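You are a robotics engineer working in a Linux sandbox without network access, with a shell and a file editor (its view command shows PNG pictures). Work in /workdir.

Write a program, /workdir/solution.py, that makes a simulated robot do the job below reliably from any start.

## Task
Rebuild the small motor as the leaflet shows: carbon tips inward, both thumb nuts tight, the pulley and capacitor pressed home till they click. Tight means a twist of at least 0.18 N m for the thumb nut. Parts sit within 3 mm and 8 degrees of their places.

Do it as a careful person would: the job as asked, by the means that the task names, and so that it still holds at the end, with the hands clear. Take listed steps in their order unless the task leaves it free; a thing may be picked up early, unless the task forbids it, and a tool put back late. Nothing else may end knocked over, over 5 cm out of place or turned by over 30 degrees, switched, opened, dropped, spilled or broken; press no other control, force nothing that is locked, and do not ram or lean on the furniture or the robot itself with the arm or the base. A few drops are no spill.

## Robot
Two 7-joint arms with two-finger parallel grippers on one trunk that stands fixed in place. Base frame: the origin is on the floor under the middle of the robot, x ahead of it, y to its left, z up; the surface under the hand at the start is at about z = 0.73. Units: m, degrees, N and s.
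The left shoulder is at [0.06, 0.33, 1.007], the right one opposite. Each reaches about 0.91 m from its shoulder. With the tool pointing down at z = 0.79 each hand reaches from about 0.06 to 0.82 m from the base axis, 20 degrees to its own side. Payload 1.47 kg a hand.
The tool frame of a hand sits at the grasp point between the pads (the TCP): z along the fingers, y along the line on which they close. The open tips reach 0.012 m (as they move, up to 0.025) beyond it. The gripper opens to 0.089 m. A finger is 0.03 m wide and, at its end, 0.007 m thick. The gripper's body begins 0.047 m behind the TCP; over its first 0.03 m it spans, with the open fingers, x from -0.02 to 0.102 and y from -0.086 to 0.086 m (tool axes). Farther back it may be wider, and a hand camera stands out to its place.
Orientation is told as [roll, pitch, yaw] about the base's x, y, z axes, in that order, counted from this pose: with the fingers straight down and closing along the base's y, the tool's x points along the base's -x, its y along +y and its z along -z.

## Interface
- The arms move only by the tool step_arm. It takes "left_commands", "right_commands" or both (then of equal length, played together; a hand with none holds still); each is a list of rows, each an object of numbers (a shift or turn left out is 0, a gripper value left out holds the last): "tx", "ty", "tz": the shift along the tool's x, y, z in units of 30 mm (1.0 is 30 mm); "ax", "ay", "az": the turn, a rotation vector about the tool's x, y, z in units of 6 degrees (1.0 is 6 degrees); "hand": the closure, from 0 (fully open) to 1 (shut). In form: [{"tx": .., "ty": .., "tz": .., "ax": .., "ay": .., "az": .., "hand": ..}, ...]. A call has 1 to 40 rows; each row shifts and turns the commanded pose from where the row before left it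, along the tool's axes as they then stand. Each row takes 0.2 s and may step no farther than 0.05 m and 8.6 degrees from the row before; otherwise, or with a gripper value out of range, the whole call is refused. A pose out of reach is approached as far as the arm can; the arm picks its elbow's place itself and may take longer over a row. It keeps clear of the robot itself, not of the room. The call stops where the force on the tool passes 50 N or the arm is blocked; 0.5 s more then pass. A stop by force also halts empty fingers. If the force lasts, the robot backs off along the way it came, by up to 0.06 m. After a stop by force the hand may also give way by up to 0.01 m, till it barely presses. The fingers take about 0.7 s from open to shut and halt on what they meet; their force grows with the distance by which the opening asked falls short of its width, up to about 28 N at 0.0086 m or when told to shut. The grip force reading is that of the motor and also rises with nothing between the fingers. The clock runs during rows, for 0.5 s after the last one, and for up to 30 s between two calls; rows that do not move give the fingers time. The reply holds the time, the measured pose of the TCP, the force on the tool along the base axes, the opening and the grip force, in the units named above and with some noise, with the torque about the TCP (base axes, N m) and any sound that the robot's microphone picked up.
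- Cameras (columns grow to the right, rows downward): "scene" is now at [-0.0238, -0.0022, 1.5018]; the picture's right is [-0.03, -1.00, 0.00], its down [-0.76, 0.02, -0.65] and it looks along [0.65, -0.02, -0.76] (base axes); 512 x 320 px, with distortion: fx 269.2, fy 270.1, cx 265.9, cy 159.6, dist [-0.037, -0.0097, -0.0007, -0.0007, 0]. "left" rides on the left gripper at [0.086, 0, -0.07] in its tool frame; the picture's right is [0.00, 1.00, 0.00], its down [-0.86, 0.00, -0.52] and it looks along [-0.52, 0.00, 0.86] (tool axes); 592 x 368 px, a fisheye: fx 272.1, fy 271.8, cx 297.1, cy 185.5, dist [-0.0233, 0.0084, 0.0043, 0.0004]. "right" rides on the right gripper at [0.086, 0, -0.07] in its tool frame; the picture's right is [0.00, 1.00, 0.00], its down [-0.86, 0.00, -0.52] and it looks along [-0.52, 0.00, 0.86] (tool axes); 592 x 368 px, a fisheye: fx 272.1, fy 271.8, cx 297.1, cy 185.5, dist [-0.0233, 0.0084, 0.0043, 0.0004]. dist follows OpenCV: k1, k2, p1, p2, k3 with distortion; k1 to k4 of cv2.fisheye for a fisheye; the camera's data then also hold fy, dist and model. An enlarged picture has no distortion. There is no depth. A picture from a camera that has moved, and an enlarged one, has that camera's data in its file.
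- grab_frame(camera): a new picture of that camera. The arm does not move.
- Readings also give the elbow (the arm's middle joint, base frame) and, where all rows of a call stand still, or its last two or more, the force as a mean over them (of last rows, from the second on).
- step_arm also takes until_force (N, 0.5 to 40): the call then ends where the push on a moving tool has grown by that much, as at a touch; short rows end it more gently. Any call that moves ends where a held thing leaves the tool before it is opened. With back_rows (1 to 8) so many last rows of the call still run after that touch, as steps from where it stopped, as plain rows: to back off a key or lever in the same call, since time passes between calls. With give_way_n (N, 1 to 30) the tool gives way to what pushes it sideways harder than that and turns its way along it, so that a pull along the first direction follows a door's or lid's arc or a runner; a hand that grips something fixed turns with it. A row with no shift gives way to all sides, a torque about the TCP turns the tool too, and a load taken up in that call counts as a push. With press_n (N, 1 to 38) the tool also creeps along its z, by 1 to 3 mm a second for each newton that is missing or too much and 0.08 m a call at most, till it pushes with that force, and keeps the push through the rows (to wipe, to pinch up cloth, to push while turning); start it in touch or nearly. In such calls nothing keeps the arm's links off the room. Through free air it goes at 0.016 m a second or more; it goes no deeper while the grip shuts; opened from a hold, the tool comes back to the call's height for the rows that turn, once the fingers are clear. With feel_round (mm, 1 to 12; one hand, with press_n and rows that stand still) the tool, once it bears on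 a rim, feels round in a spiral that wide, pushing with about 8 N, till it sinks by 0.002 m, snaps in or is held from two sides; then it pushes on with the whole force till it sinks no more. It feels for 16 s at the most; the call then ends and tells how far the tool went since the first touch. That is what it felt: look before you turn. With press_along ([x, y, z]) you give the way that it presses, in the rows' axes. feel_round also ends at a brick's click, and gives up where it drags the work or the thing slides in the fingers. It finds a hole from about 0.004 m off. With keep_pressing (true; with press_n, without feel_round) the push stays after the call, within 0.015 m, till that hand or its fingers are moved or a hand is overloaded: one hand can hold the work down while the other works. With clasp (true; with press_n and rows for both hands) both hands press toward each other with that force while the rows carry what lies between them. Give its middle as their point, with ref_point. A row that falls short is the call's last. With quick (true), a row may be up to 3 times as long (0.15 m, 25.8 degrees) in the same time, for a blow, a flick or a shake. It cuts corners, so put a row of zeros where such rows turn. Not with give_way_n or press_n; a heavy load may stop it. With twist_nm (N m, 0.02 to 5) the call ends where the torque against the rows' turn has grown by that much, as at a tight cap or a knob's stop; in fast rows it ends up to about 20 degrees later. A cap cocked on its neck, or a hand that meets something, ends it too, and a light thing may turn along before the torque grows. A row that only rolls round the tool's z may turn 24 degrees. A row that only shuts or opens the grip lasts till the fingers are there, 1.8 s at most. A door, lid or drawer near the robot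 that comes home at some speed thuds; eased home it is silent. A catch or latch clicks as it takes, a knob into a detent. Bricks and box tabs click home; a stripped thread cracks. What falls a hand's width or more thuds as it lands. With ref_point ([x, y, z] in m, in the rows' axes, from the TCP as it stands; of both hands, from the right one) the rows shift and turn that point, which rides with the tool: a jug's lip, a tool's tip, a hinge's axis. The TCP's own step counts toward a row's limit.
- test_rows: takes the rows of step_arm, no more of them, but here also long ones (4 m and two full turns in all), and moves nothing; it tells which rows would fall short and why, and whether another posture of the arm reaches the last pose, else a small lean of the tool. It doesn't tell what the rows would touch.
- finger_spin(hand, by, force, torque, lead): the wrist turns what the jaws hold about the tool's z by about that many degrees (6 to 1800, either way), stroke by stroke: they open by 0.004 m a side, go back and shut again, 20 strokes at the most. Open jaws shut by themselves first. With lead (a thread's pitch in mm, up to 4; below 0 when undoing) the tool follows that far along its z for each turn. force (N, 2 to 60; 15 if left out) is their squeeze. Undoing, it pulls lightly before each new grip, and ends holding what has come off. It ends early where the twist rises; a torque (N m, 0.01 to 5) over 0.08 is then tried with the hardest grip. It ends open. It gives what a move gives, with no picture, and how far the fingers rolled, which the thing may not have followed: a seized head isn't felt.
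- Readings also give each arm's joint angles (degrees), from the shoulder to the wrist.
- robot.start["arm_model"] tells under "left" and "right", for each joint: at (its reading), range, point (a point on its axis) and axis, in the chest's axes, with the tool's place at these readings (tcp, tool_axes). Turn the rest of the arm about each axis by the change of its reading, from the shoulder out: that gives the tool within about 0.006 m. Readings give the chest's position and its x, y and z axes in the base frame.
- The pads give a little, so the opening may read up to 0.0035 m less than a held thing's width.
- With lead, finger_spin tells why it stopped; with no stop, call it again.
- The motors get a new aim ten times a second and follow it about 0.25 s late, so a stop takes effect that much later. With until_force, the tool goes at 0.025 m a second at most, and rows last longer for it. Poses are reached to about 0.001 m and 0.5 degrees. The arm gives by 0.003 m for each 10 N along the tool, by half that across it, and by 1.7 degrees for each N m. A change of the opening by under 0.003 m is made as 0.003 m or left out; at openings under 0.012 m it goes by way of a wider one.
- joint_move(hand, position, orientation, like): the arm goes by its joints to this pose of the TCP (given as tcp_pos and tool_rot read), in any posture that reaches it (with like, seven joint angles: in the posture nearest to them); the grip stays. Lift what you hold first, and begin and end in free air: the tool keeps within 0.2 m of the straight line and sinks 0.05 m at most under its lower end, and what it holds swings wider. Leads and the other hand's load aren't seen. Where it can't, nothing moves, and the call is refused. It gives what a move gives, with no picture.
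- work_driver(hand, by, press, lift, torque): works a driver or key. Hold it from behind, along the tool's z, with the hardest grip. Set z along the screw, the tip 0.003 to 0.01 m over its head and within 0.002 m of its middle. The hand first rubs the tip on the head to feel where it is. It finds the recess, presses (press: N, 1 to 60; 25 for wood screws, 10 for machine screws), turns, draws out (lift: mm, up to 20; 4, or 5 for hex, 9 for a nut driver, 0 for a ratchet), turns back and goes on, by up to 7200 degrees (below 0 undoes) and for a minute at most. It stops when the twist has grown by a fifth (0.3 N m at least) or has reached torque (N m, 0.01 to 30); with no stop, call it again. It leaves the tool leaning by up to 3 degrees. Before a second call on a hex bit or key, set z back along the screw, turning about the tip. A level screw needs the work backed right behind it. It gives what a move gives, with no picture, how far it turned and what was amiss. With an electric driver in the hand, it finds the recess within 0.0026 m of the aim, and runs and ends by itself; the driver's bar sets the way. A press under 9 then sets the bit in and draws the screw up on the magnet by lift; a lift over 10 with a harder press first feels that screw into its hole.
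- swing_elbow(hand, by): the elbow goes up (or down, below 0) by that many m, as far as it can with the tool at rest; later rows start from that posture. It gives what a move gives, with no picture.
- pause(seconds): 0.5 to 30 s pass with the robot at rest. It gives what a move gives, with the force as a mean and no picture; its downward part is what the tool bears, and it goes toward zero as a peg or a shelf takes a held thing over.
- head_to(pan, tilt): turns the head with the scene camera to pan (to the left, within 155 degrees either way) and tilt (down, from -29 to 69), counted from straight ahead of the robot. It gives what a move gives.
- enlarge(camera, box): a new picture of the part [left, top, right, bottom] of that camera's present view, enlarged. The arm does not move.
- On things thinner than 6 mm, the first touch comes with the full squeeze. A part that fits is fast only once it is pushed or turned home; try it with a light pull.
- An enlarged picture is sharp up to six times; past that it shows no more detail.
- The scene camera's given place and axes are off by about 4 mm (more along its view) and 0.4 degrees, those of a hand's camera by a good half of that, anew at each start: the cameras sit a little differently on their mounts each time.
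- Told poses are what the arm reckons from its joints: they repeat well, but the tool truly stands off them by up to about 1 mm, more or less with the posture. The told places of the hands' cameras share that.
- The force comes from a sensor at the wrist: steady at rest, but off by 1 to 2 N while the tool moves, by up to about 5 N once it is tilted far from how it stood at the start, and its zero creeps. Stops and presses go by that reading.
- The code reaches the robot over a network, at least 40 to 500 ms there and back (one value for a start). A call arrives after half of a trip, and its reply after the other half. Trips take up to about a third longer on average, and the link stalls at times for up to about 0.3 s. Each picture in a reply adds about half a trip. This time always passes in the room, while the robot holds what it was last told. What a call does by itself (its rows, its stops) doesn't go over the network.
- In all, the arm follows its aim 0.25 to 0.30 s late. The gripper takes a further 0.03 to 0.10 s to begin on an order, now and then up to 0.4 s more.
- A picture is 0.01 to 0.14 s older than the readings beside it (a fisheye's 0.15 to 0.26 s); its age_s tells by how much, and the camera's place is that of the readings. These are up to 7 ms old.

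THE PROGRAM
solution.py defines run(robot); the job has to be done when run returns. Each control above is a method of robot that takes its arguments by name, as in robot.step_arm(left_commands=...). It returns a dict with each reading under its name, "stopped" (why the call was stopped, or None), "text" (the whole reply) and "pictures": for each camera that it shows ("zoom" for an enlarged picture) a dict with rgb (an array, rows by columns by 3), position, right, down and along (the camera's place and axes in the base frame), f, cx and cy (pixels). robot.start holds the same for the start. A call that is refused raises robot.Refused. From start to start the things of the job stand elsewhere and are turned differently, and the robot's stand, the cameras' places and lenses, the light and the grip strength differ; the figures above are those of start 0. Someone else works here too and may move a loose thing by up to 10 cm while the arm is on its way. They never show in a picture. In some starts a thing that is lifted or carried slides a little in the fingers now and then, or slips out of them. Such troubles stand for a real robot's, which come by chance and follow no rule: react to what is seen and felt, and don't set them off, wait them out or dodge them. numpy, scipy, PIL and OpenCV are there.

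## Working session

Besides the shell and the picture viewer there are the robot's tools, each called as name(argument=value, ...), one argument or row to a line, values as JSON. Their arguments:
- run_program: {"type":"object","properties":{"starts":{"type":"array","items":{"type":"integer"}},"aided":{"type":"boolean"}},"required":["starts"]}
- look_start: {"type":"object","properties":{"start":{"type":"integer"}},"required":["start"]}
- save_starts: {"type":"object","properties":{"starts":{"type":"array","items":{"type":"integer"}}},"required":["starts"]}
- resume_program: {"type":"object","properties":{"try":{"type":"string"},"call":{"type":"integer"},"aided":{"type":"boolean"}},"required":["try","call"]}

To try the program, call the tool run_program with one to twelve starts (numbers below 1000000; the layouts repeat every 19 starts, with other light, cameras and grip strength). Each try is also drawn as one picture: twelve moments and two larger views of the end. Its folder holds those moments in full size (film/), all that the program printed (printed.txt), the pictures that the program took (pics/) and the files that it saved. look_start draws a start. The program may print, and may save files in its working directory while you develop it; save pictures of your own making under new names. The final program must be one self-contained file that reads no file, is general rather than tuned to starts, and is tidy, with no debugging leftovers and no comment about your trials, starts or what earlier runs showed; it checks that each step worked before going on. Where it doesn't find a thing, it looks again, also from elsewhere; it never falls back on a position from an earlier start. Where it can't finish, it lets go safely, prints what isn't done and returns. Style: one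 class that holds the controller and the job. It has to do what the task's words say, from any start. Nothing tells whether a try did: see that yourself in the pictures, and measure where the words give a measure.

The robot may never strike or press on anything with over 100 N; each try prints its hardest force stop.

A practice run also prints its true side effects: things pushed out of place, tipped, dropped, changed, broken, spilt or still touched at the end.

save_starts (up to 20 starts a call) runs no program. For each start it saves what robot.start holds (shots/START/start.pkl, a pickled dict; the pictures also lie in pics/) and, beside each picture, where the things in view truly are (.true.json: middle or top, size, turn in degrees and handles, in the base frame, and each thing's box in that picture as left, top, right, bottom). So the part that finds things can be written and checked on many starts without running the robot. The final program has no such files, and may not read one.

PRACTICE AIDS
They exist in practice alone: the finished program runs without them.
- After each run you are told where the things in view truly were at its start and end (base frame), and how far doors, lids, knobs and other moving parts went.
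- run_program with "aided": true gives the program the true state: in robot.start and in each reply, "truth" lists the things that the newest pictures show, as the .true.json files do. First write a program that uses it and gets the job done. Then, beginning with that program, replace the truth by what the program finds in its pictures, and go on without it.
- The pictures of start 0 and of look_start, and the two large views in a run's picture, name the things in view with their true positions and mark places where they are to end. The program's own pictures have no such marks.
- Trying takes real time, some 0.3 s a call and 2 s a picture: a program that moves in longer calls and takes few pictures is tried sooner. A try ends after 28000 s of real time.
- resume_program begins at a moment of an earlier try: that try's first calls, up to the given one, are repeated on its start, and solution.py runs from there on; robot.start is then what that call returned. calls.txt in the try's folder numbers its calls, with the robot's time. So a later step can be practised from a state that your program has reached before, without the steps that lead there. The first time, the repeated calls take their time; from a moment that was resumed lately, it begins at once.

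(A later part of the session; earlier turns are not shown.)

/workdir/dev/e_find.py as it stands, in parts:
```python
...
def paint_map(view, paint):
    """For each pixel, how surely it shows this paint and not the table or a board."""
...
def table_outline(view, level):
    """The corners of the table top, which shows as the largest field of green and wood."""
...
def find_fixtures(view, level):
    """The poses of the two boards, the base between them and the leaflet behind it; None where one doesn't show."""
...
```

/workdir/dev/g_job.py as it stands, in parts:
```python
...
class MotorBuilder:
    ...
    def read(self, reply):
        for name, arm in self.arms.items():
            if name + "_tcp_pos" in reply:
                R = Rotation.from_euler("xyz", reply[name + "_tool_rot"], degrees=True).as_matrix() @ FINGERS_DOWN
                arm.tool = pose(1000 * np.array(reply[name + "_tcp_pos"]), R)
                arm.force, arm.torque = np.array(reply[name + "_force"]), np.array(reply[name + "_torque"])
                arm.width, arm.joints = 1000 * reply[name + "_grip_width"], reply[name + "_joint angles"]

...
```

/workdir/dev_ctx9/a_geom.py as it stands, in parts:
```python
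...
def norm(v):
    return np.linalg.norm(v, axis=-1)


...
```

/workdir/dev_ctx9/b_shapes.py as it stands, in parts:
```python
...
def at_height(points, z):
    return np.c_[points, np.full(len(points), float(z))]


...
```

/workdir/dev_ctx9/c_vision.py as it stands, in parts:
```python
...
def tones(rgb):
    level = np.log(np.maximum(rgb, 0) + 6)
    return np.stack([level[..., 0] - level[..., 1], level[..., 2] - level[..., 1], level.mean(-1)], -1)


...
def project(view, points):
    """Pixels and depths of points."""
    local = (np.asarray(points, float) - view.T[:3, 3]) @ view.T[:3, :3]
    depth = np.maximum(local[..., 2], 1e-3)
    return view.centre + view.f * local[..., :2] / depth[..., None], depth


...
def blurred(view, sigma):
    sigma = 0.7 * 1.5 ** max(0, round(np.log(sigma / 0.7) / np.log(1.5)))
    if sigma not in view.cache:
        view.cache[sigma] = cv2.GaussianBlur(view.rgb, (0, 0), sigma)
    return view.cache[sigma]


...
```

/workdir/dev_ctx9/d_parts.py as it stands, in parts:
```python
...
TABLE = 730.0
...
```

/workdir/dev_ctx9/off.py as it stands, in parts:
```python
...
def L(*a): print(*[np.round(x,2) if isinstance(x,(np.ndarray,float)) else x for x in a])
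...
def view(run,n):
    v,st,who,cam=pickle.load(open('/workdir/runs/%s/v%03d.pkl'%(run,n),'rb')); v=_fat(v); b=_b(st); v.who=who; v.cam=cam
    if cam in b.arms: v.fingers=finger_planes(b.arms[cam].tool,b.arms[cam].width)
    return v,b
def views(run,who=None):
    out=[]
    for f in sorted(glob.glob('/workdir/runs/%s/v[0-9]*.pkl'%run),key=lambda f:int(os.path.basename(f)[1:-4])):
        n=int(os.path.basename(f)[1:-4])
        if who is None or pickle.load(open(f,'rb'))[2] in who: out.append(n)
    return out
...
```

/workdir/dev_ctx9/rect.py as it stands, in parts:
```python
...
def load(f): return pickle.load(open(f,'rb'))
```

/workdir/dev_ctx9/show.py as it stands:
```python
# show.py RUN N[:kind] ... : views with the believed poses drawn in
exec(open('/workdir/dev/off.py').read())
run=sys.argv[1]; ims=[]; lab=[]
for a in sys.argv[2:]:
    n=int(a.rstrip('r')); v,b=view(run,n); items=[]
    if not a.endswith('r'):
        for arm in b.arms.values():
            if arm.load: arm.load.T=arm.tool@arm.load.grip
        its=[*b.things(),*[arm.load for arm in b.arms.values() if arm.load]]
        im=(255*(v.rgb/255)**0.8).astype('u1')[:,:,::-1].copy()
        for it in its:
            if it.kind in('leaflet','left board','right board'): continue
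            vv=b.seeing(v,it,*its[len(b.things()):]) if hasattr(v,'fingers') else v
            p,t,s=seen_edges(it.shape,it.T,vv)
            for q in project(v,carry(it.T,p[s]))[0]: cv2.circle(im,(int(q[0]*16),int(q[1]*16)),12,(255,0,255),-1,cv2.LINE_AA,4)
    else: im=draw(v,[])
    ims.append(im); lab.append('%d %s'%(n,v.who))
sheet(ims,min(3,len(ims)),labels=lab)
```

```bash
cd /workdir; python dev/show.py 028_start90 7r 9r; grep -n "COLOURS" -A14 dev/d_parts.py | head -40; grep -n "COLOURS" -A14 dev/b_shapes.py | head -40; sed -n 90,215p dev/c_vision.py
```

```text
5:COLOURS = {
6-    "green": ((0.00, 0.00, -0.20), (0.06, 0.06, 0.50)), "wood": ((0.35, -0.16, 0.25), (0.05, 0.055, 0.45)),
7-    "paper": ((0.22, 0.00, 0.70), (0.07, 0.10, 0.35)),
8-    "black": ((0.22, 0.02, -0.95), (0.11, 0.11, 0.35)), "grey": ((0.21, 0.06, 0.25), (0.05, 0.06, 0.35)),
9-    "steel": ((0.22, 0.03, 0.25), (0.07, 0.08, 0.50)), "brass": ((0.47, -0.78, -0.05), (0.12, 0.26, 0.55)),
10-    "copper": ((0.85, -0.47, -0.20), (0.17, 0.20, 0.55)), "red": ((0.80, 0.00, 0.00), (0.17, 0.08, 0.45)),
11-    "brown": ((0.58, -0.12, -0.15), (0.07, 0.08, 0.45)), "blue": ((-0.20, 0.65, 0.00), (0.22, 0.24, 0.60)),
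12-    "cream": ((0.235, -0.07, 0.35), (0.035, 0.05, 0.35)), "iron": ((0.26, -0.03, -0.25), (0.07, 0.08, 0.35)),
13-}
14:PAINTS = list(COLOURS)
15-
16-
17-def circle_points(r, at=(0, 0), n=16, start=0.0, end=360.0):
18-    a = np.radians(start + (end - start) * (np.arange(n) + 0.5) / n)
19-    return np.c_[np.cos(a), np.sin(a)] * r + at
20-
21-
22-def rectangle(x0, x1, y0, y1):
23-    return np.array([[x0, y0], [x1, y0], [x1, y1], [x0, y1]], float)
24-
25-
26-def quartered(corners):
27-    """The outline of which these corners are the first quadrant."""
28-    q = np.array(corners, float)
    return unit(along[:, ::-1] * [1, -1]), norm(along) * depth / (0.1 * view.f)


def seen_edges(shape, T, view, most=1000):
    """The shape's edge points and tangents (own frame), and which of them the view should show."""
    eye = carry(inverse(T), view.T[:3, 3])
    points, tangents = (thinned(values, most) for values in outline(shape, eye))
    world = carry(T, points)
    shown = in_frame(view, project(view, world)[0]) & (image_normals(view, world, tangents @ T[:3, :3].T)[1] > 0.25)
    shown[shown] = ~hidden(points[shown], eye, shape.planes)
    shown[shown] = ~hidden(world[shown], view.T[:3, 3], view.blockers)
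    return points, tangents, shown


def find_edges(view, pixels, normals, reach):
    """For each pixel, the offset along its normal to the best edge within reach, and that edge's strength (0 to 1)."""
    step = max(0.7, reach / 7)
    offsets = step * np.arange(-int(reach / step) - 2, int(reach / step) + 3)
    along = normals[:, ::-1] * [1, -1]
    lines = pixels[:, None, None] + offsets[:, None, None] * normals[:, None, None]
    strips = sample(blurred(view, step), lines + step * np.array([-3, -1.5, 0, 1.5, 3])[:, None] * along[:, None, None])
    profile = strips.mean(2)
    slope = norm(profile[:, 2:] - profile[:, :-2])
    unevenness = norm(strips[:, 1:-1, 3:].mean(2) - strips[:, 1:-1, :2].mean(2))
    contrast = np.maximum(slope - 0.3 * unevenness, 0) / (norm(profile[:, 1:-1]) + 60)
    peak = (slope[:, 1:-1] > slope[:, :-2]) & (slope[:, 1:-1] >= slope[:, 2:])
    strength = peak * np.clip((contrast[:, 1:-1] - 0.015) / 0.06, 0, 1)
    merit = strength * contrast[:, 1:-1] ** 0.35 * np.exp(-1.5 * (offsets[2:-2] / reach) ** 2)
    best, rows = merit.argmax(1), np.arange(len(pixels))
    before, top, after = (slope[rows, best + k] for k in range(3))
    fraction = np.clip(0.5 * (after - before) / np.maximum(2 * top - before - after, 1e-6), -0.5, 0.5)
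    return offsets[2:-2][best] + fraction * step, strength[rows, best]


def pixel_rates(view, world, normals, origin):
    """How far each edge pixel moves along its normal for a shift (mm) or a turn about origin (radians)."""
    pixels, depth = project(view, world)
    flat = (pixels - view.centre) / view.f
    by_shift = (np.c_[normals, -np.sum(normals * flat, 1)] * (view.f / depth)[:, None]) @ view.T[:3, :3].T
    return np.c_[by_shift, np.cross(world - origin, by_shift)]


def belief(shift, tilt, spin=None):
    """The information of a pose known to within these spreads (mm, degrees)."""
    spreads = np.r_[np.broadcast_to(shift, 3), np.radians([tilt, tilt, tilt if spin is None else spin])]
    return np.diag(spreads ** -2.0)


def belief_about(frame, T, shift, turns):
    """The information of the pose T, given spreads along and about the axes of another frame, at that frame's origin."""
    back = frame[:3, :3].T
    rates = np.block([[back, back @ np.cross(np.eye(3), T[:3, 3] - frame[:3, 3])], [np.zeros((3, 3)), back]])
    return rates.T @ np.diag(np.r_[shift, np.radians(turns)] ** -2.0) @ rates


def fit_pose(shape, T, views, reaches=(3.0, 1.5, 0.8, 0.5), prior=None, anchor=None):
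    """Pull the shape's edges onto those in the views; reaches are the search widths (mm), round by round."""
    prior = belief(10, 20) if prior is None else prior
    anchor = T if anchor is None else anchor
    information, support = prior, []
    for reach in reaches:
        seen = [(view, *seen_edges(shape, T, view)) for view in views]
        for _ in range(3):
            rates, offsets, weights, widths, support = [], [], [], [], []
            for view, points, tangents, shown in seen:
                if shown.sum() < 8:
                    support.append(0.0)
                    continue
                world = carry(T, points[shown])
                pixels, depth = project(view, world)
                normals = image_normals(view, world, tangents[shown] @ T[:3, :3].T)[0]
                scale = view.f / np.median(depth)
                width = max(2.2, reach * scale)
                offset, strength = find_edges(view, pixels, normals, width)
                support.append(np.mean(np.minimum(2 * strength, 1) * (np.abs(offset) < max(1.1, 0.35 * scale))))
                rates.append(pixel_rates(view, world, normals, T[:3, 3]))
                offsets.append(offset)
                weights.append(strength * min(1.0, 60 / shown.sum()))
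                widths.append(np.full(len(offset), width))
            if not rates:
                return SimpleNamespace(T=T, support=0.0, supports=support, information=prior)
            J, r, w, width = np.vstack(rates), *(np.concatenate(a) for a in (offsets, weights, widths))
            step = np.zeros(6)
            for _ in range(3):
                robust = w / (1 + ((r - J @ step) / (0.3 * width)) ** 2) ** 2 / (0.25 * width) ** 2
                information = J.T @ (J * robust[:, None]) + prior
                step = np.linalg.solve(information, J.T @ (robust * r) - prior @ difference(T, anchor))
            T = nudged(T, step)
    return SimpleNamespace(T=T, support=float(np.mean(support)), supports=support, information=information)


def loosened(information, spread):
    """The information left once a further error, given as a covariance, is allowed for."""
    return np.linalg.inv(np.linalg.inv(information) + spread)


def merged(T, information, other, other_information):
    """The pose that best suits two estimates, and its information."""
    total = information + other_information
    return nudged(T, np.linalg.solve(total, other_information @ difference(other, T))), total


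def surprise(T, information, other, other_information):
    """By how many spreads two estimates differ."""
    step = difference(other, T)
    return np.sqrt(step @ loosened(information, np.linalg.inv(other_information)) @ step)


def calibrate(sightings, priors):
    """A camera's mount correction and the poses of fixed things, from sightings (name, view, fit) and priors (pose, information)."""
    names = list(priors)
    whiteners = [np.linalg.cholesky(loosened(fit.information, np.linalg.inv(belief(0.25, 0.08)))).T for _, _, fit in sightings]

    def unpack(x):
        return nudged(np.eye(4), x[0]), {name: nudged(priors[name][0], step) for name, step in zip(names, x[1:])}

    def misfit(x):
        x = x.reshape(-1, 6)
        mount, poses = unpack(x)
        errors = [W @ difference(view.told @ mount @ inverse(view.T) @ fit.T, poses[name])
                  for (name, view, fit), W in zip(sightings, whiteners)]
        errors += [np.sqrt(priors[name][1]) @ step for name, step in zip(names, x[1:])]
        return np.concatenate(errors + [np.sqrt(belief(3.5, 0.35)) @ x[0]])

    scale = np.tile([1, 1, 1, 0.003, 0.003, 0.003], len(names) + 1)
    return unpack(optimize.least_squares(misfit, 0 * scale, loss="soft_l1", x_scale=scale).x.reshape(-1, 6))
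```

View /tmp/m.png

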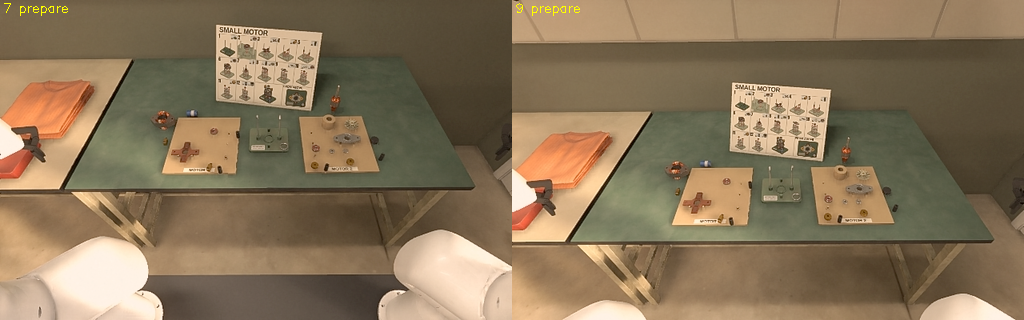

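```bash
cd /workdir; cat > /tmp/t1.py <<'E'
exec(open('/workdir/dev/off.py').read())
v,b=view('028_start90',7)
L(v.tint)
g=paint_map(v,'green'); w=paint_map(v,'wood')
tab=table_outline(v,TABLE); L(tab)
f=find_fixtures(v,TABLE)
if f:
  for k,(s,T) in f.items(): L(k,s,T[:3,3])
im=np.hstack([v.rgb,np.dstack([w*255,g*255,0*g])]).astype(np.uint8)
px=project(v,at_height(tab,TABLE))[0]
cv2.polylines(im,[np.int32(px)],True,(255,255,0),1)
cv2.imwrite('/tmp/m.png',im[...,::-1])
E
python /tmp/t1.py; cat dev/tru.py; ls shots | wc -l; ls shots | tr '\n' ' '
```

```text
[-0.12 -0.2   4.02]
[[0. 0.]
 [0. 0.]
 [0. 0.]
 [0. 0.]]
NM={'ball bearing':'bearing','brush plate':'plate','brush holder':'holder','spacer sleeve':'sleeve','small stator':'stator','wound rotor':'rotor','cooling fan':'fan','bearing bracket':'bracket','washer':'washer','thumb nut':'nut'}
def truth(s):
    seen={}
    for c in ['scene','left','right']:
        for t in json.load(open(f'/workdir/shots/{s%19}/pics/000_{c}.true.json'))['things']:
            seen[(t['name'],tuple(t['centre']))]=t
    return [SimpleNamespace(kind=NM[t['name']],c=np.array(t['centre'])*1000+0.25*Z,yaw=t['yaw'],tilt=t['tilt'],h=t['size'][2]*1000) for t in seen.values()]
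def zooms(s):
    d='004' if s<12 else '009'
    return [V('%s_start%d/z%s'%(d,s,c)) for c in 'LCR']
def wide(s):
    p=pickle.load(open('/workdir/runs/%s_start%d/s0.pkl'%('004' if s<12 else '009',s),'rb')); p=dict(p)
    K=np.array([[p['f'],0,p['cx']],[0,p['fy'],p['cy']],[0,0,1]]); K2=np.array([[p['f'],0,255.5],[0,p['f'],159.5],[0,0,1]])
    m=cv2.initUndistortRectifyMap(K,np.array(p['dist']),None,K2,(512,320),cv2.CV_32FC1); p['rgb']=cv2.remap(p['rgb'],*m,cv2.INTER_CUBIC); p['cx'],p['cy']=255.5,159.5
    return read_view(p)
19
0 1 10 11 12 13 14 15 16 17 18 2 3 4 5 6 7 8 9 
```

View /tmp/m.png

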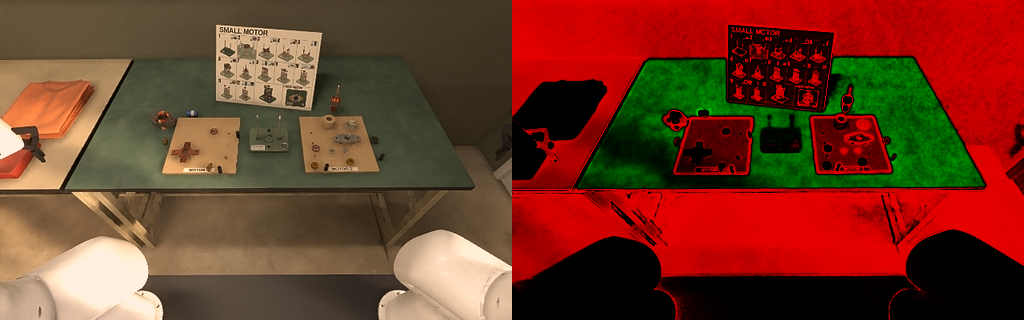

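```bash
cd /workdir; cat > /tmp/t1.py <<'E'
exec(open('/workdir/dev/off.py').read())
v,b=view('028_start90',7)
t=tones(blurred(v,0.7))
for n,(x,y) in dict(table=(400,120),table2=(130,160),table3=(420,180),wood=(215,150),wood2=(360,130),wall=(300,10),side=(30,160),paper=(260,32),floor=(250,220)).items(): L(n,t[y,x],v.rgb[y,x])
found = tones(cv2.resize(v.rgb, (96, 96), interpolation=cv2.INTER_AREA)).reshape(-1, 3)
L((found[:,2]>3.7).sum(), ((found[:, 0] < -0.06) & (found[:, 1] < 0.05)).sum(), ((found[:,2]>3.7)&(found[:, 0] < -0.06) & (found[:, 1] < 0.05)).sum())
import glob
for r in sorted(glob.glob('/workdir/runs/02[0-8]_start*')):
    r=os.path.basename(r)
    try:
        n=views(r)[0]; v,b=view(r,n)
        if v.cam=='scene': L(r,n,v.tint)
    except Exception as e: pass
E
python /tmp/t1.py
```

```text
table [-0.02 -0.3   4.24] [70. 72. 52.]
table2 [-0.03 -0.32  4.71] [115. 118.  84.]
table3 [-0.03 -0.28  4.29] [73. 75. 55.]
wood [ 0.3  -0.44  4.88] [180. 131.  82.]
wood2 [ 0.3  -0.45  4.68] [147. 107.  65.]
wall [ 0.16 -0.33  4.22] [79. 66. 46.]
side [ 0.69 -0.5   4.19] [103.  42.  18.]
paper [ 0.12 -0.18  5.23] [252. 226. 193.]
floor [ 0.23 -0.34  4.43] [105.  82.  57.]
9146 31 31
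020_start1 7 [-0.16 -0.15  4.63]
020_start18 6 [-0.15 -0.19  4.46]
020_start2 7 [-0.12 -0.2   4.52]
020_start9 7 [-0.14 -0.22  4.54]
021_start40 6 [-0.19 -0.1   4.59]
021_start41 7 [-0.16 -0.17  4.55]
021_start45 8 [-0.12 -0.19  4.47]
021_start56 5 [-0.17 -0.16  4.22]
022_start57 8 [-0.12 -0.21  4.57]
022_start59 6 [-0.13 -0.17  4.51]
022_start61 6 [-0.16 -0.2   4.53]
022_start64 8 [-0.23 -0.07  4.61]
024_start76 8 [-0.14 -0.22  4.49]
024_start79 5 [-0.17 -0.17  4.5 ]
024_start84 7 [-0.16 -0.17  4.54]
024_start85 7 [-0.16 -0.2   4.51]
025_start80 7 [-0.22 -0.11  4.53]
025_start81 7 [-0.16 -0.17  4.43]
025_start82 7 [-0.18 -0.14  4.73]
025_start86 7 [-0.19 -0.15  4.64]
027_start87 7 [-0.18 -0.16  4.45]
027_start88 7 [-0.15 -0.16  4.62]
027_start89 8 [-0.21 -0.14  4.3 ]
027_start92 7 [-0.14 -0.17  4.57]
028_start78 7 [-0.16 -0.13  4.72]
028_start90 7 [-0.12 -0.2   4.02]
028_start91 7 [-0.17 -0.14  4.51]
028_start93 7 [-0.15 -0.15  4.6 ]
```

save_starts(
  starts=[1000,1001,1002,1003,1004,1005,1006,1007,1008,1009,1010,1011,1012,1013,1014,1015,1016,1017,1018,1019],
)

```text
shots/1000: start.pkl, pics/000_scene.true.json, pics/000_right.true.json, pics/000_left.true.json
shots/1001: start.pkl, pics/000_scene.true.json, pics/000_right.true.json, pics/000_left.true.json
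shots/1002: start.pkl, pics/000_scene.true.json, pics/000_right.true.json, pics/000_left.true.json
shots/1003: start.pkl, pics/000_scene.true.json, pics/000_right.true.json, pics/000_left.true.json
shots/1004: start.pkl, pics/000_scene.true.json, pics/000_right.true.json, pics/000_left.true.json
shots/1005: start.pkl, pics/000_scene.true.json, pics/000_right.true.json, pics/000_left.true.json
shots/1006: start.pkl, pics/000_scene.true.json, pics/000_right.true.json, pics/000_left.true.json
shots/1007: start.pkl, pics/000_scene.true.json, pics/000_right.true.json, pics/000_left.true.json
shots/1008: start.pkl, pics/000_scene.true.json, pics/000_right.true.json, pics/000_left.true.json
shots/1009: start.pkl, pics/000_scene.true.json, pics/000_right.true.json, pics/000_left.true.json
shots/1010: start.pkl, pics/000_scene.true.json, pics/000_right.true.json, pics/000_left.true.json
shots/1011: start.pkl, pics/000_scene.true.json, pics/000_right.true.json, pics/000_left.true.json
shots/1012: start.pkl, pics/000_scene.true.json, pics/000_right.true.json, pics/000_left.true.json
shots/1013: start.pkl, pics/000_scene.true.json, pics/000_right.true.json, pics/000_left.true.json
shots/1014: start.pkl, pics/000_scene.true.json, pics/000_right.true.json, pics/000_left.true.json
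shots/1015: start.pkl, pics/000_scene.true.json, pics/000_right.true.json, pics/000_left.true.json
shots/1016: start.pkl, pics/000_scene.true.json, pics/000_right.true.json, pics/000_left.true.json
shots/1017: start.pkl, pics/000_scene.true.json, pics/000_right.true.json, pics/000_left.true.json
shots/1018: start.pkl, pics/000_scene.true.json, pics/000_right.true.json, pics/000_left.true.json
shots/1019: start.pkl, pics/000_scene.true.json, pics/000_right.true.json, pics/000_left.true.json
```

```bash
ls /workdir/shots | wc -l
```

```text
39
```

save_starts(
  starts=[1020,1021,1022,1023,1024,1025,1026,1027,1028,1029,1030,1031,1032,1033,1034,1035,1036,1037,1038,1039],
)

```text
shots/1020: start.pkl, pics/000_scene.true.json, pics/000_right.true.json, pics/000_left.true.json
shots/1021: start.pkl, pics/000_scene.true.json, pics/000_right.true.json, pics/000_left.true.json
shots/1022: start.pkl, pics/000_scene.true.json, pics/000_right.true.json, pics/000_left.true.json
shots/1023: start.pkl, pics/000_scene.true.json, pics/000_right.true.json, pics/000_left.true.json
shots/1024: start.pkl, pics/000_scene.true.json, pics/000_right.true.json, pics/000_left.true.json
shots/1025: start.pkl, pics/000_scene.true.json, pics/000_right.true.json, pics/000_left.true.json
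shots/1026: start.pkl, pics/000_scene.true.json, pics/000_right.true.json, pics/000_left.true.json
shots/1027: start.pkl, pics/000_scene.true.json, pics/000_right.true.json, pics/000_left.true.json
shots/1028: start.pkl, pics/000_scene.true.json, pics/000_right.true.json, pics/000_left.true.json
shots/1029: start.pkl, pics/000_scene.true.json, pics/000_right.true.json, pics/000_left.true.json
shots/1030: start.pkl, pics/000_scene.true.json, pics/000_right.true.json, pics/000_left.true.json
shots/1031: start.pkl, pics/000_scene.true.json, pics/000_right.true.json, pics/000_left.true.json
shots/1032: start.pkl, pics/000_scene.true.json, pics/000_right.true.json, pics/000_left.true.json
shots/1033: start.pkl, pics/000_scene.true.json, pics/000_right.true.json, pics/000_left.true.json
shots/1034: start.pkl, pics/000_scene.true.json, pics/000_right.true.json, pics/000_left.true.json
shots/1035: start.pkl, pics/000_scene.true.json, pics/000_right.true.json, pics/000_left.true.json
shots/1036: start.pkl, pics/000_scene.true.json, pics/000_right.true.json, pics/000_left.true.json
shots/1037: start.pkl, pics/000_scene.true.json, pics/000_right.true.json, pics/000_left.true.json
shots/1038: start.pkl, pics/000_scene.true.json, pics/000_right.true.json, pics/000_left.true.json
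shots/1039: start.pkl, pics/000_scene.true.json, pics/000_right.true.json, pics/000_left.true.json
```

save_starts(
  starts=[1040,1041,1042,1043,1044,1045,1046,1047,1048,1049,1050,1051,1052,1053,1054,1055,1056,1057,1058,1059],
)

```text
shots/1040: start.pkl, pics/000_scene.true.json, pics/000_right.true.json, pics/000_left.true.json
shots/1041: start.pkl, pics/000_scene.true.json, pics/000_right.true.json, pics/000_left.true.json
shots/1042: start.pkl, pics/000_scene.true.json, pics/000_right.true.json, pics/000_left.true.json
shots/1043: start.pkl, pics/000_scene.true.json, pics/000_right.true.json, pics/000_left.true.json
shots/1044: start.pkl, pics/000_scene.true.json, pics/000_right.true.json, pics/000_left.true.json
shots/1045: start.pkl, pics/000_scene.true.json, pics/000_right.true.json, pics/000_left.true.json
shots/1046: start.pkl, pics/000_scene.true.json, pics/000_right.true.json, pics/000_left.true.json
shots/1047: start.pkl, pics/000_scene.true.json, pics/000_right.true.json, pics/000_left.true.json
shots/1048: start.pkl, pics/000_scene.true.json, pics/000_right.true.json, pics/000_left.true.json
shots/1049: start.pkl, pics/000_scene.true.json, pics/000_right.true.json, pics/000_left.true.json
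shots/1050: start.pkl, pics/000_scene.true.json, pics/000_right.true.json, pics/000_left.true.json
shots/1051: start.pkl, pics/000_scene.true.json, pics/000_right.true.json, pics/000_left.true.json
shots/1052: start.pkl, pics/000_scene.true.json, pics/000_right.true.json, pics/000_left.true.json
shots/1053: start.pkl, pics/000_scene.true.json, pics/000_right.true.json, pics/000_left.true.json
shots/1054: start.pkl, pics/000_scene.true.json, pics/000_right.true.json, pics/000_left.true.json
shots/1055: start.pkl, pics/000_scene.true.json, pics/000_right.true.json, pics/000_left.true.json
shots/1056: start.pkl, pics/000_scene.true.json, pics/000_right.true.json, pics/000_left.true.json
shots/1057: start.pkl, pics/000_scene.true.json, pics/000_right.true.json, pics/000_left.true.json
shots/1058: start.pkl, pics/000_scene.true.json, pics/000_right.true.json, pics/000_left.true.json
shots/1059: start.pkl, pics/000_scene.true.json, pics/000_right.true.json, pics/000_left.true.json
```

```bash
cd /workdir; cat > /tmp/t2.py <<'E'
import pickle,numpy as np,cv2,glob
ims=[]
for s in range(1000,1060):
    st=pickle.load(open(f'/workdir/shots/{s}/start.pkl','rb'))
    im=cv2.resize(np.asarray(st['pictures']['scene']['rgb'],np.uint8),(192,120),interpolation=cv2.INTER_AREA).copy()
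    cv2.putText(im,str(s),(2,12),0,0.4,(255,255,0),1); ims.append(im)
m=np.vstack([np.hstack(ims[i:i+10]) for i in range(0,60,10)])
cv2.imwrite('/tmp/m.png',m[...,::-1])
E
python /tmp/t2.py
```

```text
(no output)
```

View /tmp/m.png

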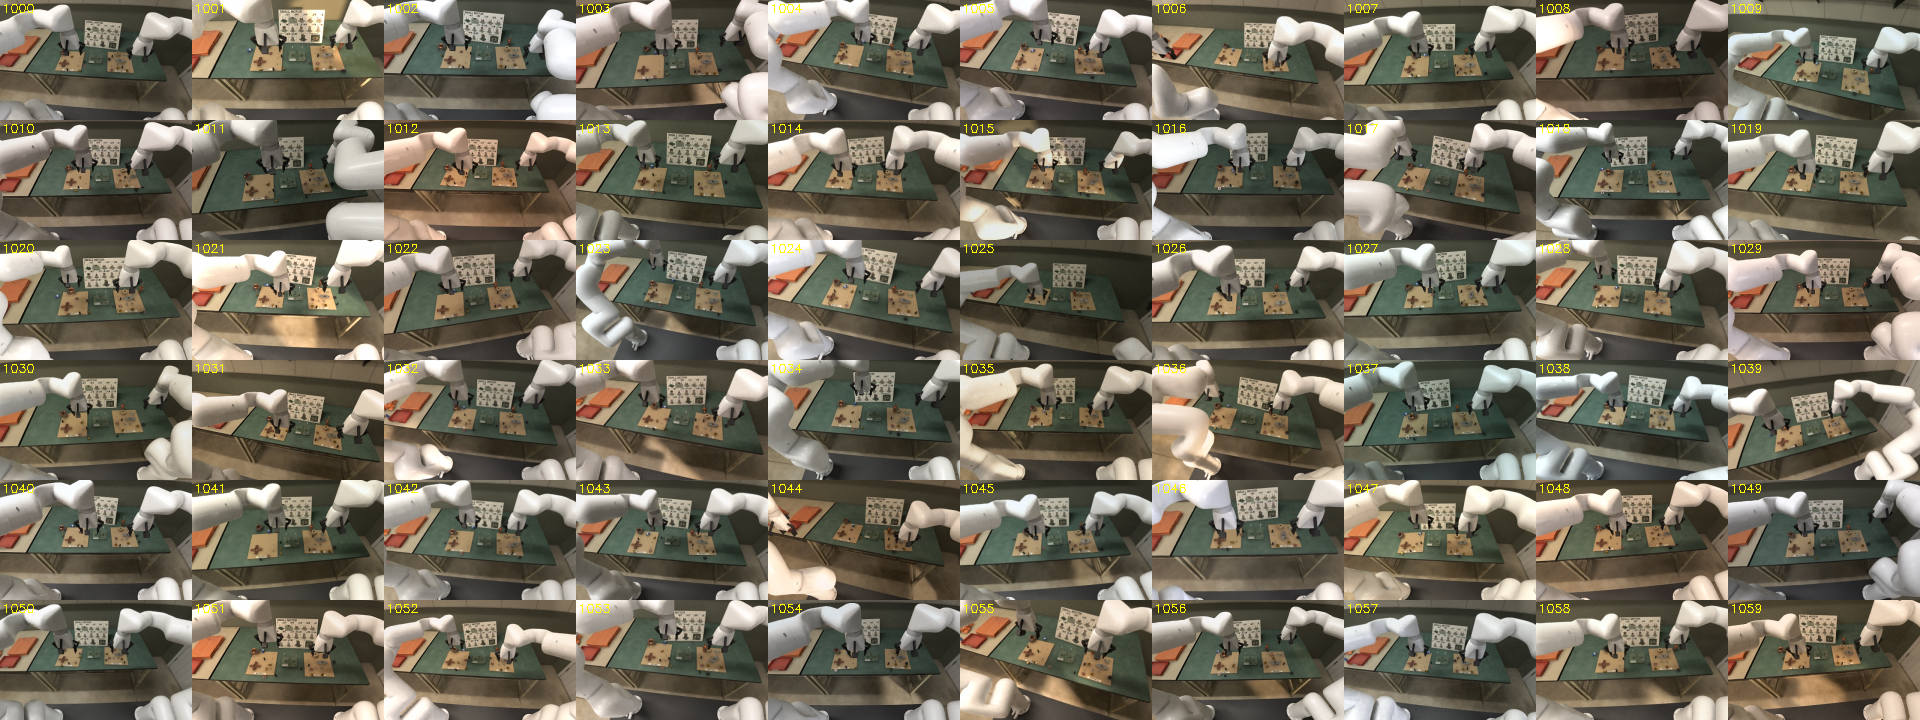

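```bash
cd /workdir; cat > /tmp/t3.py <<'E'
exec(open('/workdir/dev/off.py').read())
import json
rows=[]
for s in list(range(19))+list(range(1000,1060)):
    st=pickle.load(open(f'/workdir/shots/{s}/start.pkl','rb'))
    r=[]
    for c in ('scene','left','right'):
        rgb=np.asarray(st['pictures'][c]['rgb'],np.float32)
        f=tones(cv2.resize(rgb,(96,96),interpolation=cv2.INTER_AREA)).reshape(-1,3); f=f[f[:,2]>3.5]
        sm,wm=f[:,0]+f[:,1],f[:,0]-f[:,1]
        g=f[(sm<-0.2)&(wm<0.42)&(wm>-0.6)]
        m=np.median(g,0) if len(g) else np.zeros(3)
        r+= [m[0]+m[1],m[0]-m[1],m[2],len(g)]
    rows.append([s]+r)
rows=np.array(rows)
np.set_printoptions(linewidth=200,suppress=True,precision=2)
print(np.percentile(rows,[0,5,50,95,100],axis=0))
print(rows[np.argsort(-rows[:,2])][:8]); print(rows[np.argsort(-rows[:,1])][:8]); print(rows[np.argsort(-rows[:,6])][:5]); print(rows[np.argsort(-rows[:,10])][:5])
print(np.corrcoef(rows[:,[1,5,9,2,6,10]].T))
E
python /tmp/t3.py
```

```text
[[   0.     -0.37   -0.11    3.94  886.     -0.38   -0.22    4.18 1565.     -0.38   -0.12    4.08 1918.  ]
 [   3.9    -0.35   -0.07    4.1  1184.3    -0.37   -0.1     4.36 2094.8    -0.36   -0.08    4.24 2124.1 ]
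 [1020.     -0.32    0.05    4.3  1723.     -0.32    0.02    4.55 3198.     -0.32    0.03    4.48 3247.  ]
 [1055.1    -0.25    0.19    4.46 3075.1    -0.28    0.11    4.76 4459.     -0.29    0.11    4.66 4418.7 ]
 [1059.     -0.23    0.25    4.69 4337.     -0.27    0.13    4.8  4758.     -0.27    0.16    4.73 4940.  ]]
[[1025.     -0.24    0.25    3.94 3160.     -0.35    0.01    4.78 2786.     -0.34    0.06    4.53 2159.  ]
 [1012.     -0.26    0.2     4.41 1035.     -0.33    0.06    4.58 2436.     -0.32    0.03    4.21 3366.  ]
 [1036.     -0.32    0.19    4.17 2080.     -0.35    0.02    4.39 4456.     -0.35    0.08    4.39 4576.  ]
 [  18.     -0.25    0.19    4.2  2559.     -0.38    0.      4.5  1890.     -0.35    0.04    4.31 2521.  ]
 [1035.     -0.33    0.19    4.07 2100.     -0.32    0.11    4.76 2817.     -0.36    0.04    4.47 3377.  ]
 [1059.     -0.32    0.17    4.32 1426.     -0.31    0.04    4.53 2838.     -0.29   -0.03    4.54 2082.  ]
 [  10.     -0.29    0.16    4.19 2633.     -0.38    0.13    4.49 3825.     -0.35    0.11    4.34 4425.  ]
 [1044.     -0.33    0.15    4.1  1546.     -0.32    0.12    4.28 1565.     -0.33    0.11    4.08 2607.  ]]
[[1009.     -0.23    0.14    4.29 3420.     -0.36    0.01    4.53 4486.     -0.33    0.03    4.62 3476.  ]
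 [1025.     -0.24    0.25    3.94 3160.     -0.35    0.01    4.78 2786.     -0.34    0.06    4.53 2159.  ]
 [1038.     -0.24    0.03    4.23 2380.     -0.31   -0.04    4.46 3158.     -0.31   -0.      4.38 3117.  ]
 [1027.     -0.25    0.11    4.27 2944.     -0.35   -0.09    4.53 3445.     -0.33   -0.01    4.66 2447.  ]
 [  18.     -0.25    0.19    4.2  2559.     -0.38    0.      4.5  1890.     -0.35    0.04    4.31 2521.  ]
 [1012.     -0.26    0.2     4.41 1035.     -0.33    0.06    4.58 2436.     -0.32    0.03    4.21 3366.  ]
 [1003.     -0.27    0.02    4.3  1785.     -0.27   -0.05    4.36 2814.     -0.28   -0.04    4.46 3177.  ]
 [1037.     -0.27    0.08    4.17 4337.     -0.37   -0.07    4.56 4581.     -0.35    0.01    4.33 4082.  ]]
[[  10.     -0.29    0.16    4.19 2633.     -0.38    0.13    4.49 3825.     -0.35    0.11    4.34 4425.  ]
 [1044.     -0.33    0.15    4.1  1546.     -0.32    0.12    4.28 1565.     -0.33    0.11    4.08 2607.  ]
 [   2.     -0.32    0.09    4.3  1927.     -0.33    0.12    4.51 3462.     -0.32    0.05    4.45 3286.  ]
 [1031.     -0.33    0.15    4.26 1678.     -0.36    0.11    4.55 2639.     -0.34    0.12    4.51 2546.  ]
 [1035.     -0.33    0.19    4.07 2100.     -0.32    0.11    4.76 2817.     -0.36    0.04    4.47 3377.  ]]
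[[1055.     -0.33    0.13    4.33 2168.     -0.34   -0.02    4.56 3803.     -0.33    0.16    4.56 3933.  ]
 [1051.     -0.32    0.14    4.39 1692.     -0.35    0.04    4.42 3997.     -0.34    0.16    4.38 4015.  ]
 [1021.     -0.3     0.09    4.69 1317.     -0.27    0.1     4.59 2696.     -0.31    0.13    4.51 2365.  ]
 [1031.     -0.33    0.15    4.26 1678.     -0.36    0.11    4.55 2639.     -0.34    0.12    4.51 2546.  ]
 [  10.     -0.29    0.16    4.19 2633.     -0.38    0.13    4.49 3825.     -0.35    0.11    4.34 4425.  ]]
[[ 1.    0.06  0.18  0.25 -0.13 -0.1 ]
 [ 0.06  1.    0.59 -0.33  0.09 -0.23]
 [ 0.18  0.59  1.   -0.38 -0.24 -0.23]
 [ 0.25 -0.33 -0.38  1.    0.51  0.64]
 [-0.13  0.09 -0.24  0.51  1.    0.53]
 [-0.1  -0.23 -0.23  0.64  0.53  1.  ]]
```

```bash
cd /workdir; ls runs/028_start90/pics | head -5; cat > /tmp/t3.py <<'E'
exec(open('/workdir/dev/off.py').read())
def tint2(rgb, usual=np.array([-0.16,-0.17,4.55])):
    found = tones(cv2.resize(rgb, (96, 96), interpolation=cv2.INTER_AREA)).reshape(-1, 3)
    found = found[found[:, 2] > 3.7]
    green = found[(found[:, 0] < 0.05) & (found[:, 1] < 0.05) & (found[:, 0] + found[:, 1] < -0.2)]
    if len(green) > 400:
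        green = green[green[:, 0] < np.percentile(green[:, 0], 15) + 0.1]
    wood = found - (0.335, -0.14, 0.47)
    wood = wood[norm(wood[:, :2] - usual[:2]) < 0.13]
    chosen = green if len(green) > 400 else wood
    if len(chosen) < 100:
        return usual,'u'
    return np.median(chosen[chosen[:, 2] >= np.percentile(chosen[:, 2], 20)], 0), 'g' if chosen is green else 'w'
np.set_printoptions(linewidth=200,suppress=True,precision=2)
for r in ['028_start90','028_start93','027_start89','025_start80','024_start76']:
    st={}
    for c in ('scene','left','right'):
        f=glob.glob(f'/workdir/runs/{r}/pics/000_{c}.png')
        st[c]=tint2(cv2.imread(f[0])[...,::-1].astype(np.float32))[0] if f else np.array([-0.16,-0.17,4.55])
    d={}
    for n in views(r):
        v,_=view(r,n); t,k=tint2(v.rgb,st[v.cam]); d.setdefault((v.cam,k),[]).append(np.r_[t,t-v.tint])
    for (c,k),a in sorted(d.items()):
        a=np.array(a); print(r,c,k,len(a),st[c],np.median(a[:,:3],0),a[:,:3].std(0),'maxchange',np.abs(a[:,3:]).max(0))
E
python /tmp/t3.py
```

```text
000_left.json
000_left.png
000_right.json
000_right.png
000_scene.json
028_start90 left g 5 [-0.11 -0.25  4.29] [-0.13 -0.24  4.26] [0.01 0.   0.04] maxchange [0. 0. 0.]
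028_start90 scene g 50 [-0.02 -0.3   4.26] [-0.03 -0.3   4.33] [0.   0.   0.03] maxchange [0.11 0.11 0.31]
028_start93 left g 64 [-0.14 -0.14  4.54] [-0.11 -0.14  4.57] [0.02 0.01 0.12] maxchange [0.01 0.03 0.26]
028_start93 left w 7 [-0.14 -0.14  4.54] [-0.13 -0.16  4.23] [0.01 0.01 0.15] maxchange [0. 0. 0.]
028_start93 right g 37 [-0.12 -0.17  4.63] [-0.1  -0.16  4.7 ] [0.02 0.01 0.11] maxchange [0.01 0.01 0.04]
028_start93 right w 3 [-0.12 -0.17  4.63] [-0.13 -0.17  4.42] [0.   0.   0.05] maxchange [0. 0. 0.]
028_start93 scene g 13 [-0.15 -0.15  4.5 ] [-0.15 -0.15  4.68] [0.  0.  0.1] maxchange [0. 0. 0.]
027_start89 left g 33 [-0.21 -0.14  4.35] [-0.17 -0.14  4.52] [0.02 0.01 0.12] maxchange [0.   0.   0.03]
027_start89 left w 3 [-0.21 -0.14  4.35] [-0.19 -0.17  4.26] [0.01 0.02 0.21] maxchange [0.   0.   0.01]
027_start89 right g 68 [-0.22 -0.11  4.29] [-0.19 -0.1   4.51] [0.03 0.02 0.13] maxchange [0.26 0.16 0.14]
027_start89 right w 5 [-0.22 -0.11  4.29] [-0.22 -0.12  4.22] [0.01 0.01 0.08] maxchange [0.   0.   0.01]
027_start89 scene g 13 [-0.21 -0.14  4.31] [-0.21 -0.14  4.52] [0.   0.01 0.12] maxchange [0.   0.   0.01]
025_start80 left g 42 [-0.16 -0.12  4.64] [-0.13 -0.12  4.65] [0.03 0.03 0.2 ] maxchange [0.01 0.08 0.8 ]
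025_start80 left w 5 [-0.16 -0.12  4.64] [-0.15 -0.13  4.43] [0.02 0.02 0.23] maxchange [0.   0.   0.01]
025_start80 right g 58 [-0.14 -0.14  4.71] [-0.13 -0.12  4.77] [0.02 0.01 0.13] maxchange [0.   0.01 0.08]
025_start80 right w 11 [-0.14 -0.14  4.71] [-0.15 -0.14  4.52] [0.01 0.01 0.13] maxchange [0.06 0.03 0.08]
025_start80 scene g 13 [-0.22 -0.11  4.45] [-0.22 -0.11  4.67] [0.01 0.   0.12] maxchange [0.   0.   0.01]
024_start76 left g 88 [-0.12 -0.25  4.37] [-0.11 -0.25  4.45] [0.02 0.01 0.11] maxchange [0.05 0.05 0.25]
024_start76 left w 4 [-0.12 -0.25  4.37] [-0.11 -0.27  4.04] [0.01 0.01 0.21] maxchange [0.01 0.   0.15]
024_start76 right g 95 [-0.14 -0.23  4.6 ] [-0.12 -0.22  4.66] [0.02 0.01 0.11] maxchange [0.08 0.02 0.02]
024_start76 right w 7 [-0.14 -0.23  4.6 ] [-0.14 -0.24  4.48] [0.   0.   0.05] maxchange [0.   0.   0.04]
024_start76 scene g 85 [-0.14 -0.22  4.48] [-0.14 -0.22  4.55] [0.   0.   0.12] maxchange [0. 0. 0.]
```

```bash
cd /workdir; cat > /tmp/t3.py <<'E'
exec(open('/workdir/dev/off.py').read())
def tint2(rgb, usual=np.array([-0.16,-0.17,4.55])):
    found = tones(cv2.resize(rgb, (96, 96), interpolation=cv2.INTER_AREA)).reshape(-1, 3)
    found = found[found[:, 2] > 3.7]
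    green = found[(found[:, 0] < 0.05) & (found[:, 1] < 0.05) & (found[:, 0] + found[:, 1] < -0.2)]
    if len(green) > 400:
        green = green[green[:, 0] < np.percentile(green[:, 0], 15) + 0.1]
    wood = found - (0.335, -0.14, 0.47)
    wood = wood[norm(wood[:, :2] - usual[:2]) < 0.13]
    chosen = green if len(green) > 400 else wood
    if len(chosen) < 100:
        return usual,'u'
    return np.median(chosen[chosen[:, 2] >= np.percentile(chosen[:, 2], 20)], 0), 'g' if chosen is green else 'w'
def tint3(rgb, usual):
    found = tones(cv2.resize(rgb, (96, 96), interpolation=cv2.INTER_AREA)).reshape(-1, 3)
    found = found[found[:, 2] > 3.7]
    green, wood = (t[norm(t[:, :2] - usual[:2]) < 0.11] for t in (found, found - (0.335, -0.14, 0.47)))
    chosen = green if len(green) > 400 else wood
    if len(chosen) < 100:
        return usual,'u'
    return np.median(chosen[chosen[:, 2] >= np.percentile(chosen[:, 2], 20)], 0), 'g' if chosen is green else 'w'
np.set_printoptions(linewidth=200,suppress=True,precision=2)
for r in ['027_start89','025_start80','024_start76','020_start18','027_start88','028_start78']:
    st={}
    for c in ('scene','left','right'):
        f=glob.glob(f'/workdir/runs/{r}/pics/000_{c}.png')
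        st[c]=tint2(cv2.imread(f[0])[...,::-1].astype(np.float32))[0]
    for n in views(r):
        v,_=view(r,n); t,k=tint2(v.rgb,st[v.cam]); t3,k3=tint3(v.rgb,st[v.cam])
        if (np.abs(np.r_[t-v.tint,t3-v.tint])>(0.04,0.04,0.15)*2).any(): print(r,n,v.who,v.cam,st[v.cam],'old',v.tint,t,k,t3,k3)
E
python /tmp/t3.py
```

```text
027_start89 237 close_up right [-0.22 -0.11  4.29] old [-0.22 -0.12  4.18] [ 0.04 -0.28  4.03] g [-0.22 -0.12  4.16] w
025_start80 112 close_up left [-0.16 -0.12  4.64] old [-0.07 -0.14  4.82] [-0.06 -0.2   4.06] g [-0.06 -0.14  4.89] g
025_start80 116 close_up left [-0.16 -0.12  4.64] old [-0.07 -0.14  4.83] [-0.06 -0.22  4.03] g [-0.06 -0.14  4.93] g
025_start80 122 close_up left [-0.16 -0.12  4.64] old [-0.07 -0.14  4.88] [-0.06 -0.19  4.14] g [-0.07 -0.13  4.94] g
025_start80 218 close_up right [-0.14 -0.14  4.71] old [-0.1  -0.09  4.69] [-0.16 -0.12  4.61] w [-0.1  -0.09  4.68] g
024_start76 48 close_up left [-0.12 -0.25  4.37] old [-0.07 -0.23  4.47] [-0.06 -0.28  4.5 ] g [-0.06 -0.28  4.5 ] g
024_start76 84 register left [-0.12 -0.25  4.37] old [-0.09 -0.24  4.35] [-0.06 -0.25  4.49] g [-0.06 -0.25  4.51] g
024_start76 139 close_up left [-0.12 -0.25  4.37] old [-0.1  -0.27  4.06] [-0.05 -0.23  4.31] g [-0.05 -0.22  4.31] g
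024_start76 180 close_up left [-0.12 -0.25  4.37] old [-0.08 -0.23  4.13] [-0.05 -0.21  4.33] g [-0.05 -0.21  4.34] g
024_start76 384 close_up right [-0.14 -0.23  4.6 ] old [-0.1  -0.22  4.61] [-0.03 -0.23  4.62] g [-0.1  -0.22  4.63] g
020_start18 52 close_up left [-0.2  -0.19  4.62] old [-0.11 -0.26  4.55] [-0.1  -0.26  4.56] g [-0.12 -0.18  4.55] g
020_start18 58 close_up left [-0.2  -0.19  4.62] old [-0.11 -0.26  4.58] [-0.1  -0.26  4.6 ] g [-0.12 -0.19  4.6 ] g
020_start18 64 close_up left [-0.2  -0.19  4.62] old [-0.11 -0.27  4.5 ] [-0.1  -0.26  4.51] g [-0.12 -0.19  4.52] g
020_start18 76 close_up left [-0.2  -0.19  4.62] old [-0.11 -0.26  4.47] [-0.1  -0.26  4.49] g [-0.12 -0.19  4.48] g
020_start18 82 close_up left [-0.2  -0.19  4.62] old [-0.11 -0.27  4.49] [-0.1  -0.26  4.51] g [-0.12 -0.2   4.5 ] g
020_start18 88 close_up left [-0.2  -0.19  4.62] old [-0.11 -0.26  4.42] [-0.1  -0.25  4.44] g [-0.12 -0.19  4.44] g
027_start88 24 calibrate_hand right [-0.14 -0.09  4.5 ] old [-0.09 -0.07  4.85] [-0.09 -0.13  4.71] g [-0.09 -0.07  4.86] g
027_start88 34 inspect right [-0.14 -0.09  4.5 ] old [-0.09 -0.06  4.81] [-0.14 -0.08  4.62] w [-0.09 -0.06  4.81] g
027_start88 44 close_up right [-0.14 -0.09  4.5 ] old [-0.1  -0.07  4.56] [-0.14 -0.09  4.69] w [-0.1  -0.07  4.56] g
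027_start88 49 register right [-0.14 -0.09  4.5 ] old [-0.1  -0.08  4.87] [-0.1  -0.13  4.87] g [-0.09 -0.09  4.88] g
027_start88 50 close_up right [-0.14 -0.09  4.5 ] old [-0.09 -0.08  4.76] [-0.09 -0.13  4.71] g [-0.09 -0.11  4.76] g
027_start88 59 register right [-0.14 -0.09  4.5 ] old [-0.1  -0.07  4.76] [-0.09 -0.13  4.7 ] g [-0.09 -0.08  4.76] g
027_start88 146 inspect right [-0.14 -0.09  4.5 ] old [-0.09 -0.06  4.91] [-0.15 -0.06  4.8 ] w [-0.09 -0.06  4.91] g
027_start88 148 close_up right [-0.14 -0.09  4.5 ] old [-0.11 -0.06  4.75] [-0.12 -0.09  4.3 ] g [-0.11 -0.06  4.74] g
027_start88 154 close_up right [-0.14 -0.09  4.5 ] old [-0.11 -0.07  4.91] [-0.13 -0.08  4.64] g [-0.1  -0.08  4.91] g
027_start88 187 close_up right [-0.14 -0.09  4.5 ] old [-0.11 -0.07  4.76] [-0.12 -0.09  4.42] g [-0.11 -0.07  4.76] g
027_start88 193 close_up right [-0.14 -0.09  4.5 ] old [-0.1  -0.07  4.87] [-0.12 -0.09  4.49] g [-0.1  -0.07  4.87] g
027_start88 242 inspect right [-0.14 -0.09  4.5 ] old [-0.1  -0.06  4.76] [-0.14 -0.09  4.6 ] w [-0.1  -0.06  4.76] g
027_start88 250 close_up right [-0.14 -0.09  4.5 ] old [-0.1  -0.07  4.79] [-0.14 -0.08  4.45] w [-0.1  -0.07  4.8 ] g
027_start88 266 register right [-0.14 -0.09  4.5 ] old [-0.09 -0.06  4.88] [-0.14 -0.09  4.5 ] u [-0.08 -0.07  4.9 ] g
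027_start88 310 close_up right [-0.14 -0.09  4.5 ] old [-0.11 -0.07  4.65] [-0.13 -0.08  4.5 ] g [-0.11 -0.07  4.65] g
028_start78 296 close_up left [-0.2  -0.13  4.87] old [-0.14 -0.25  4.83] [-0.16 -0.24  4.84] w [-0.17 -0.2   4.39] w
028_start78 311 inspect left [-0.2  -0.13  4.87] old [-0.18 -0.13  4.83] [ 0.02 -0.31  5.45] g [-0.18 -0.13  4.83] g
028_start78 328 close_up left [-0.2  -0.13  4.87] old [-0.19 -0.24  4.84] [ 0.02 -0.34  5.43] g [-0.18 -0.19  4.14] w
028_start78 367 close_up left [-0.2  -0.13  4.87] old [-0.15 -0.23  4.72] [ 0.   -0.41  5.42] g [-0.16 -0.19  4.63] w
```

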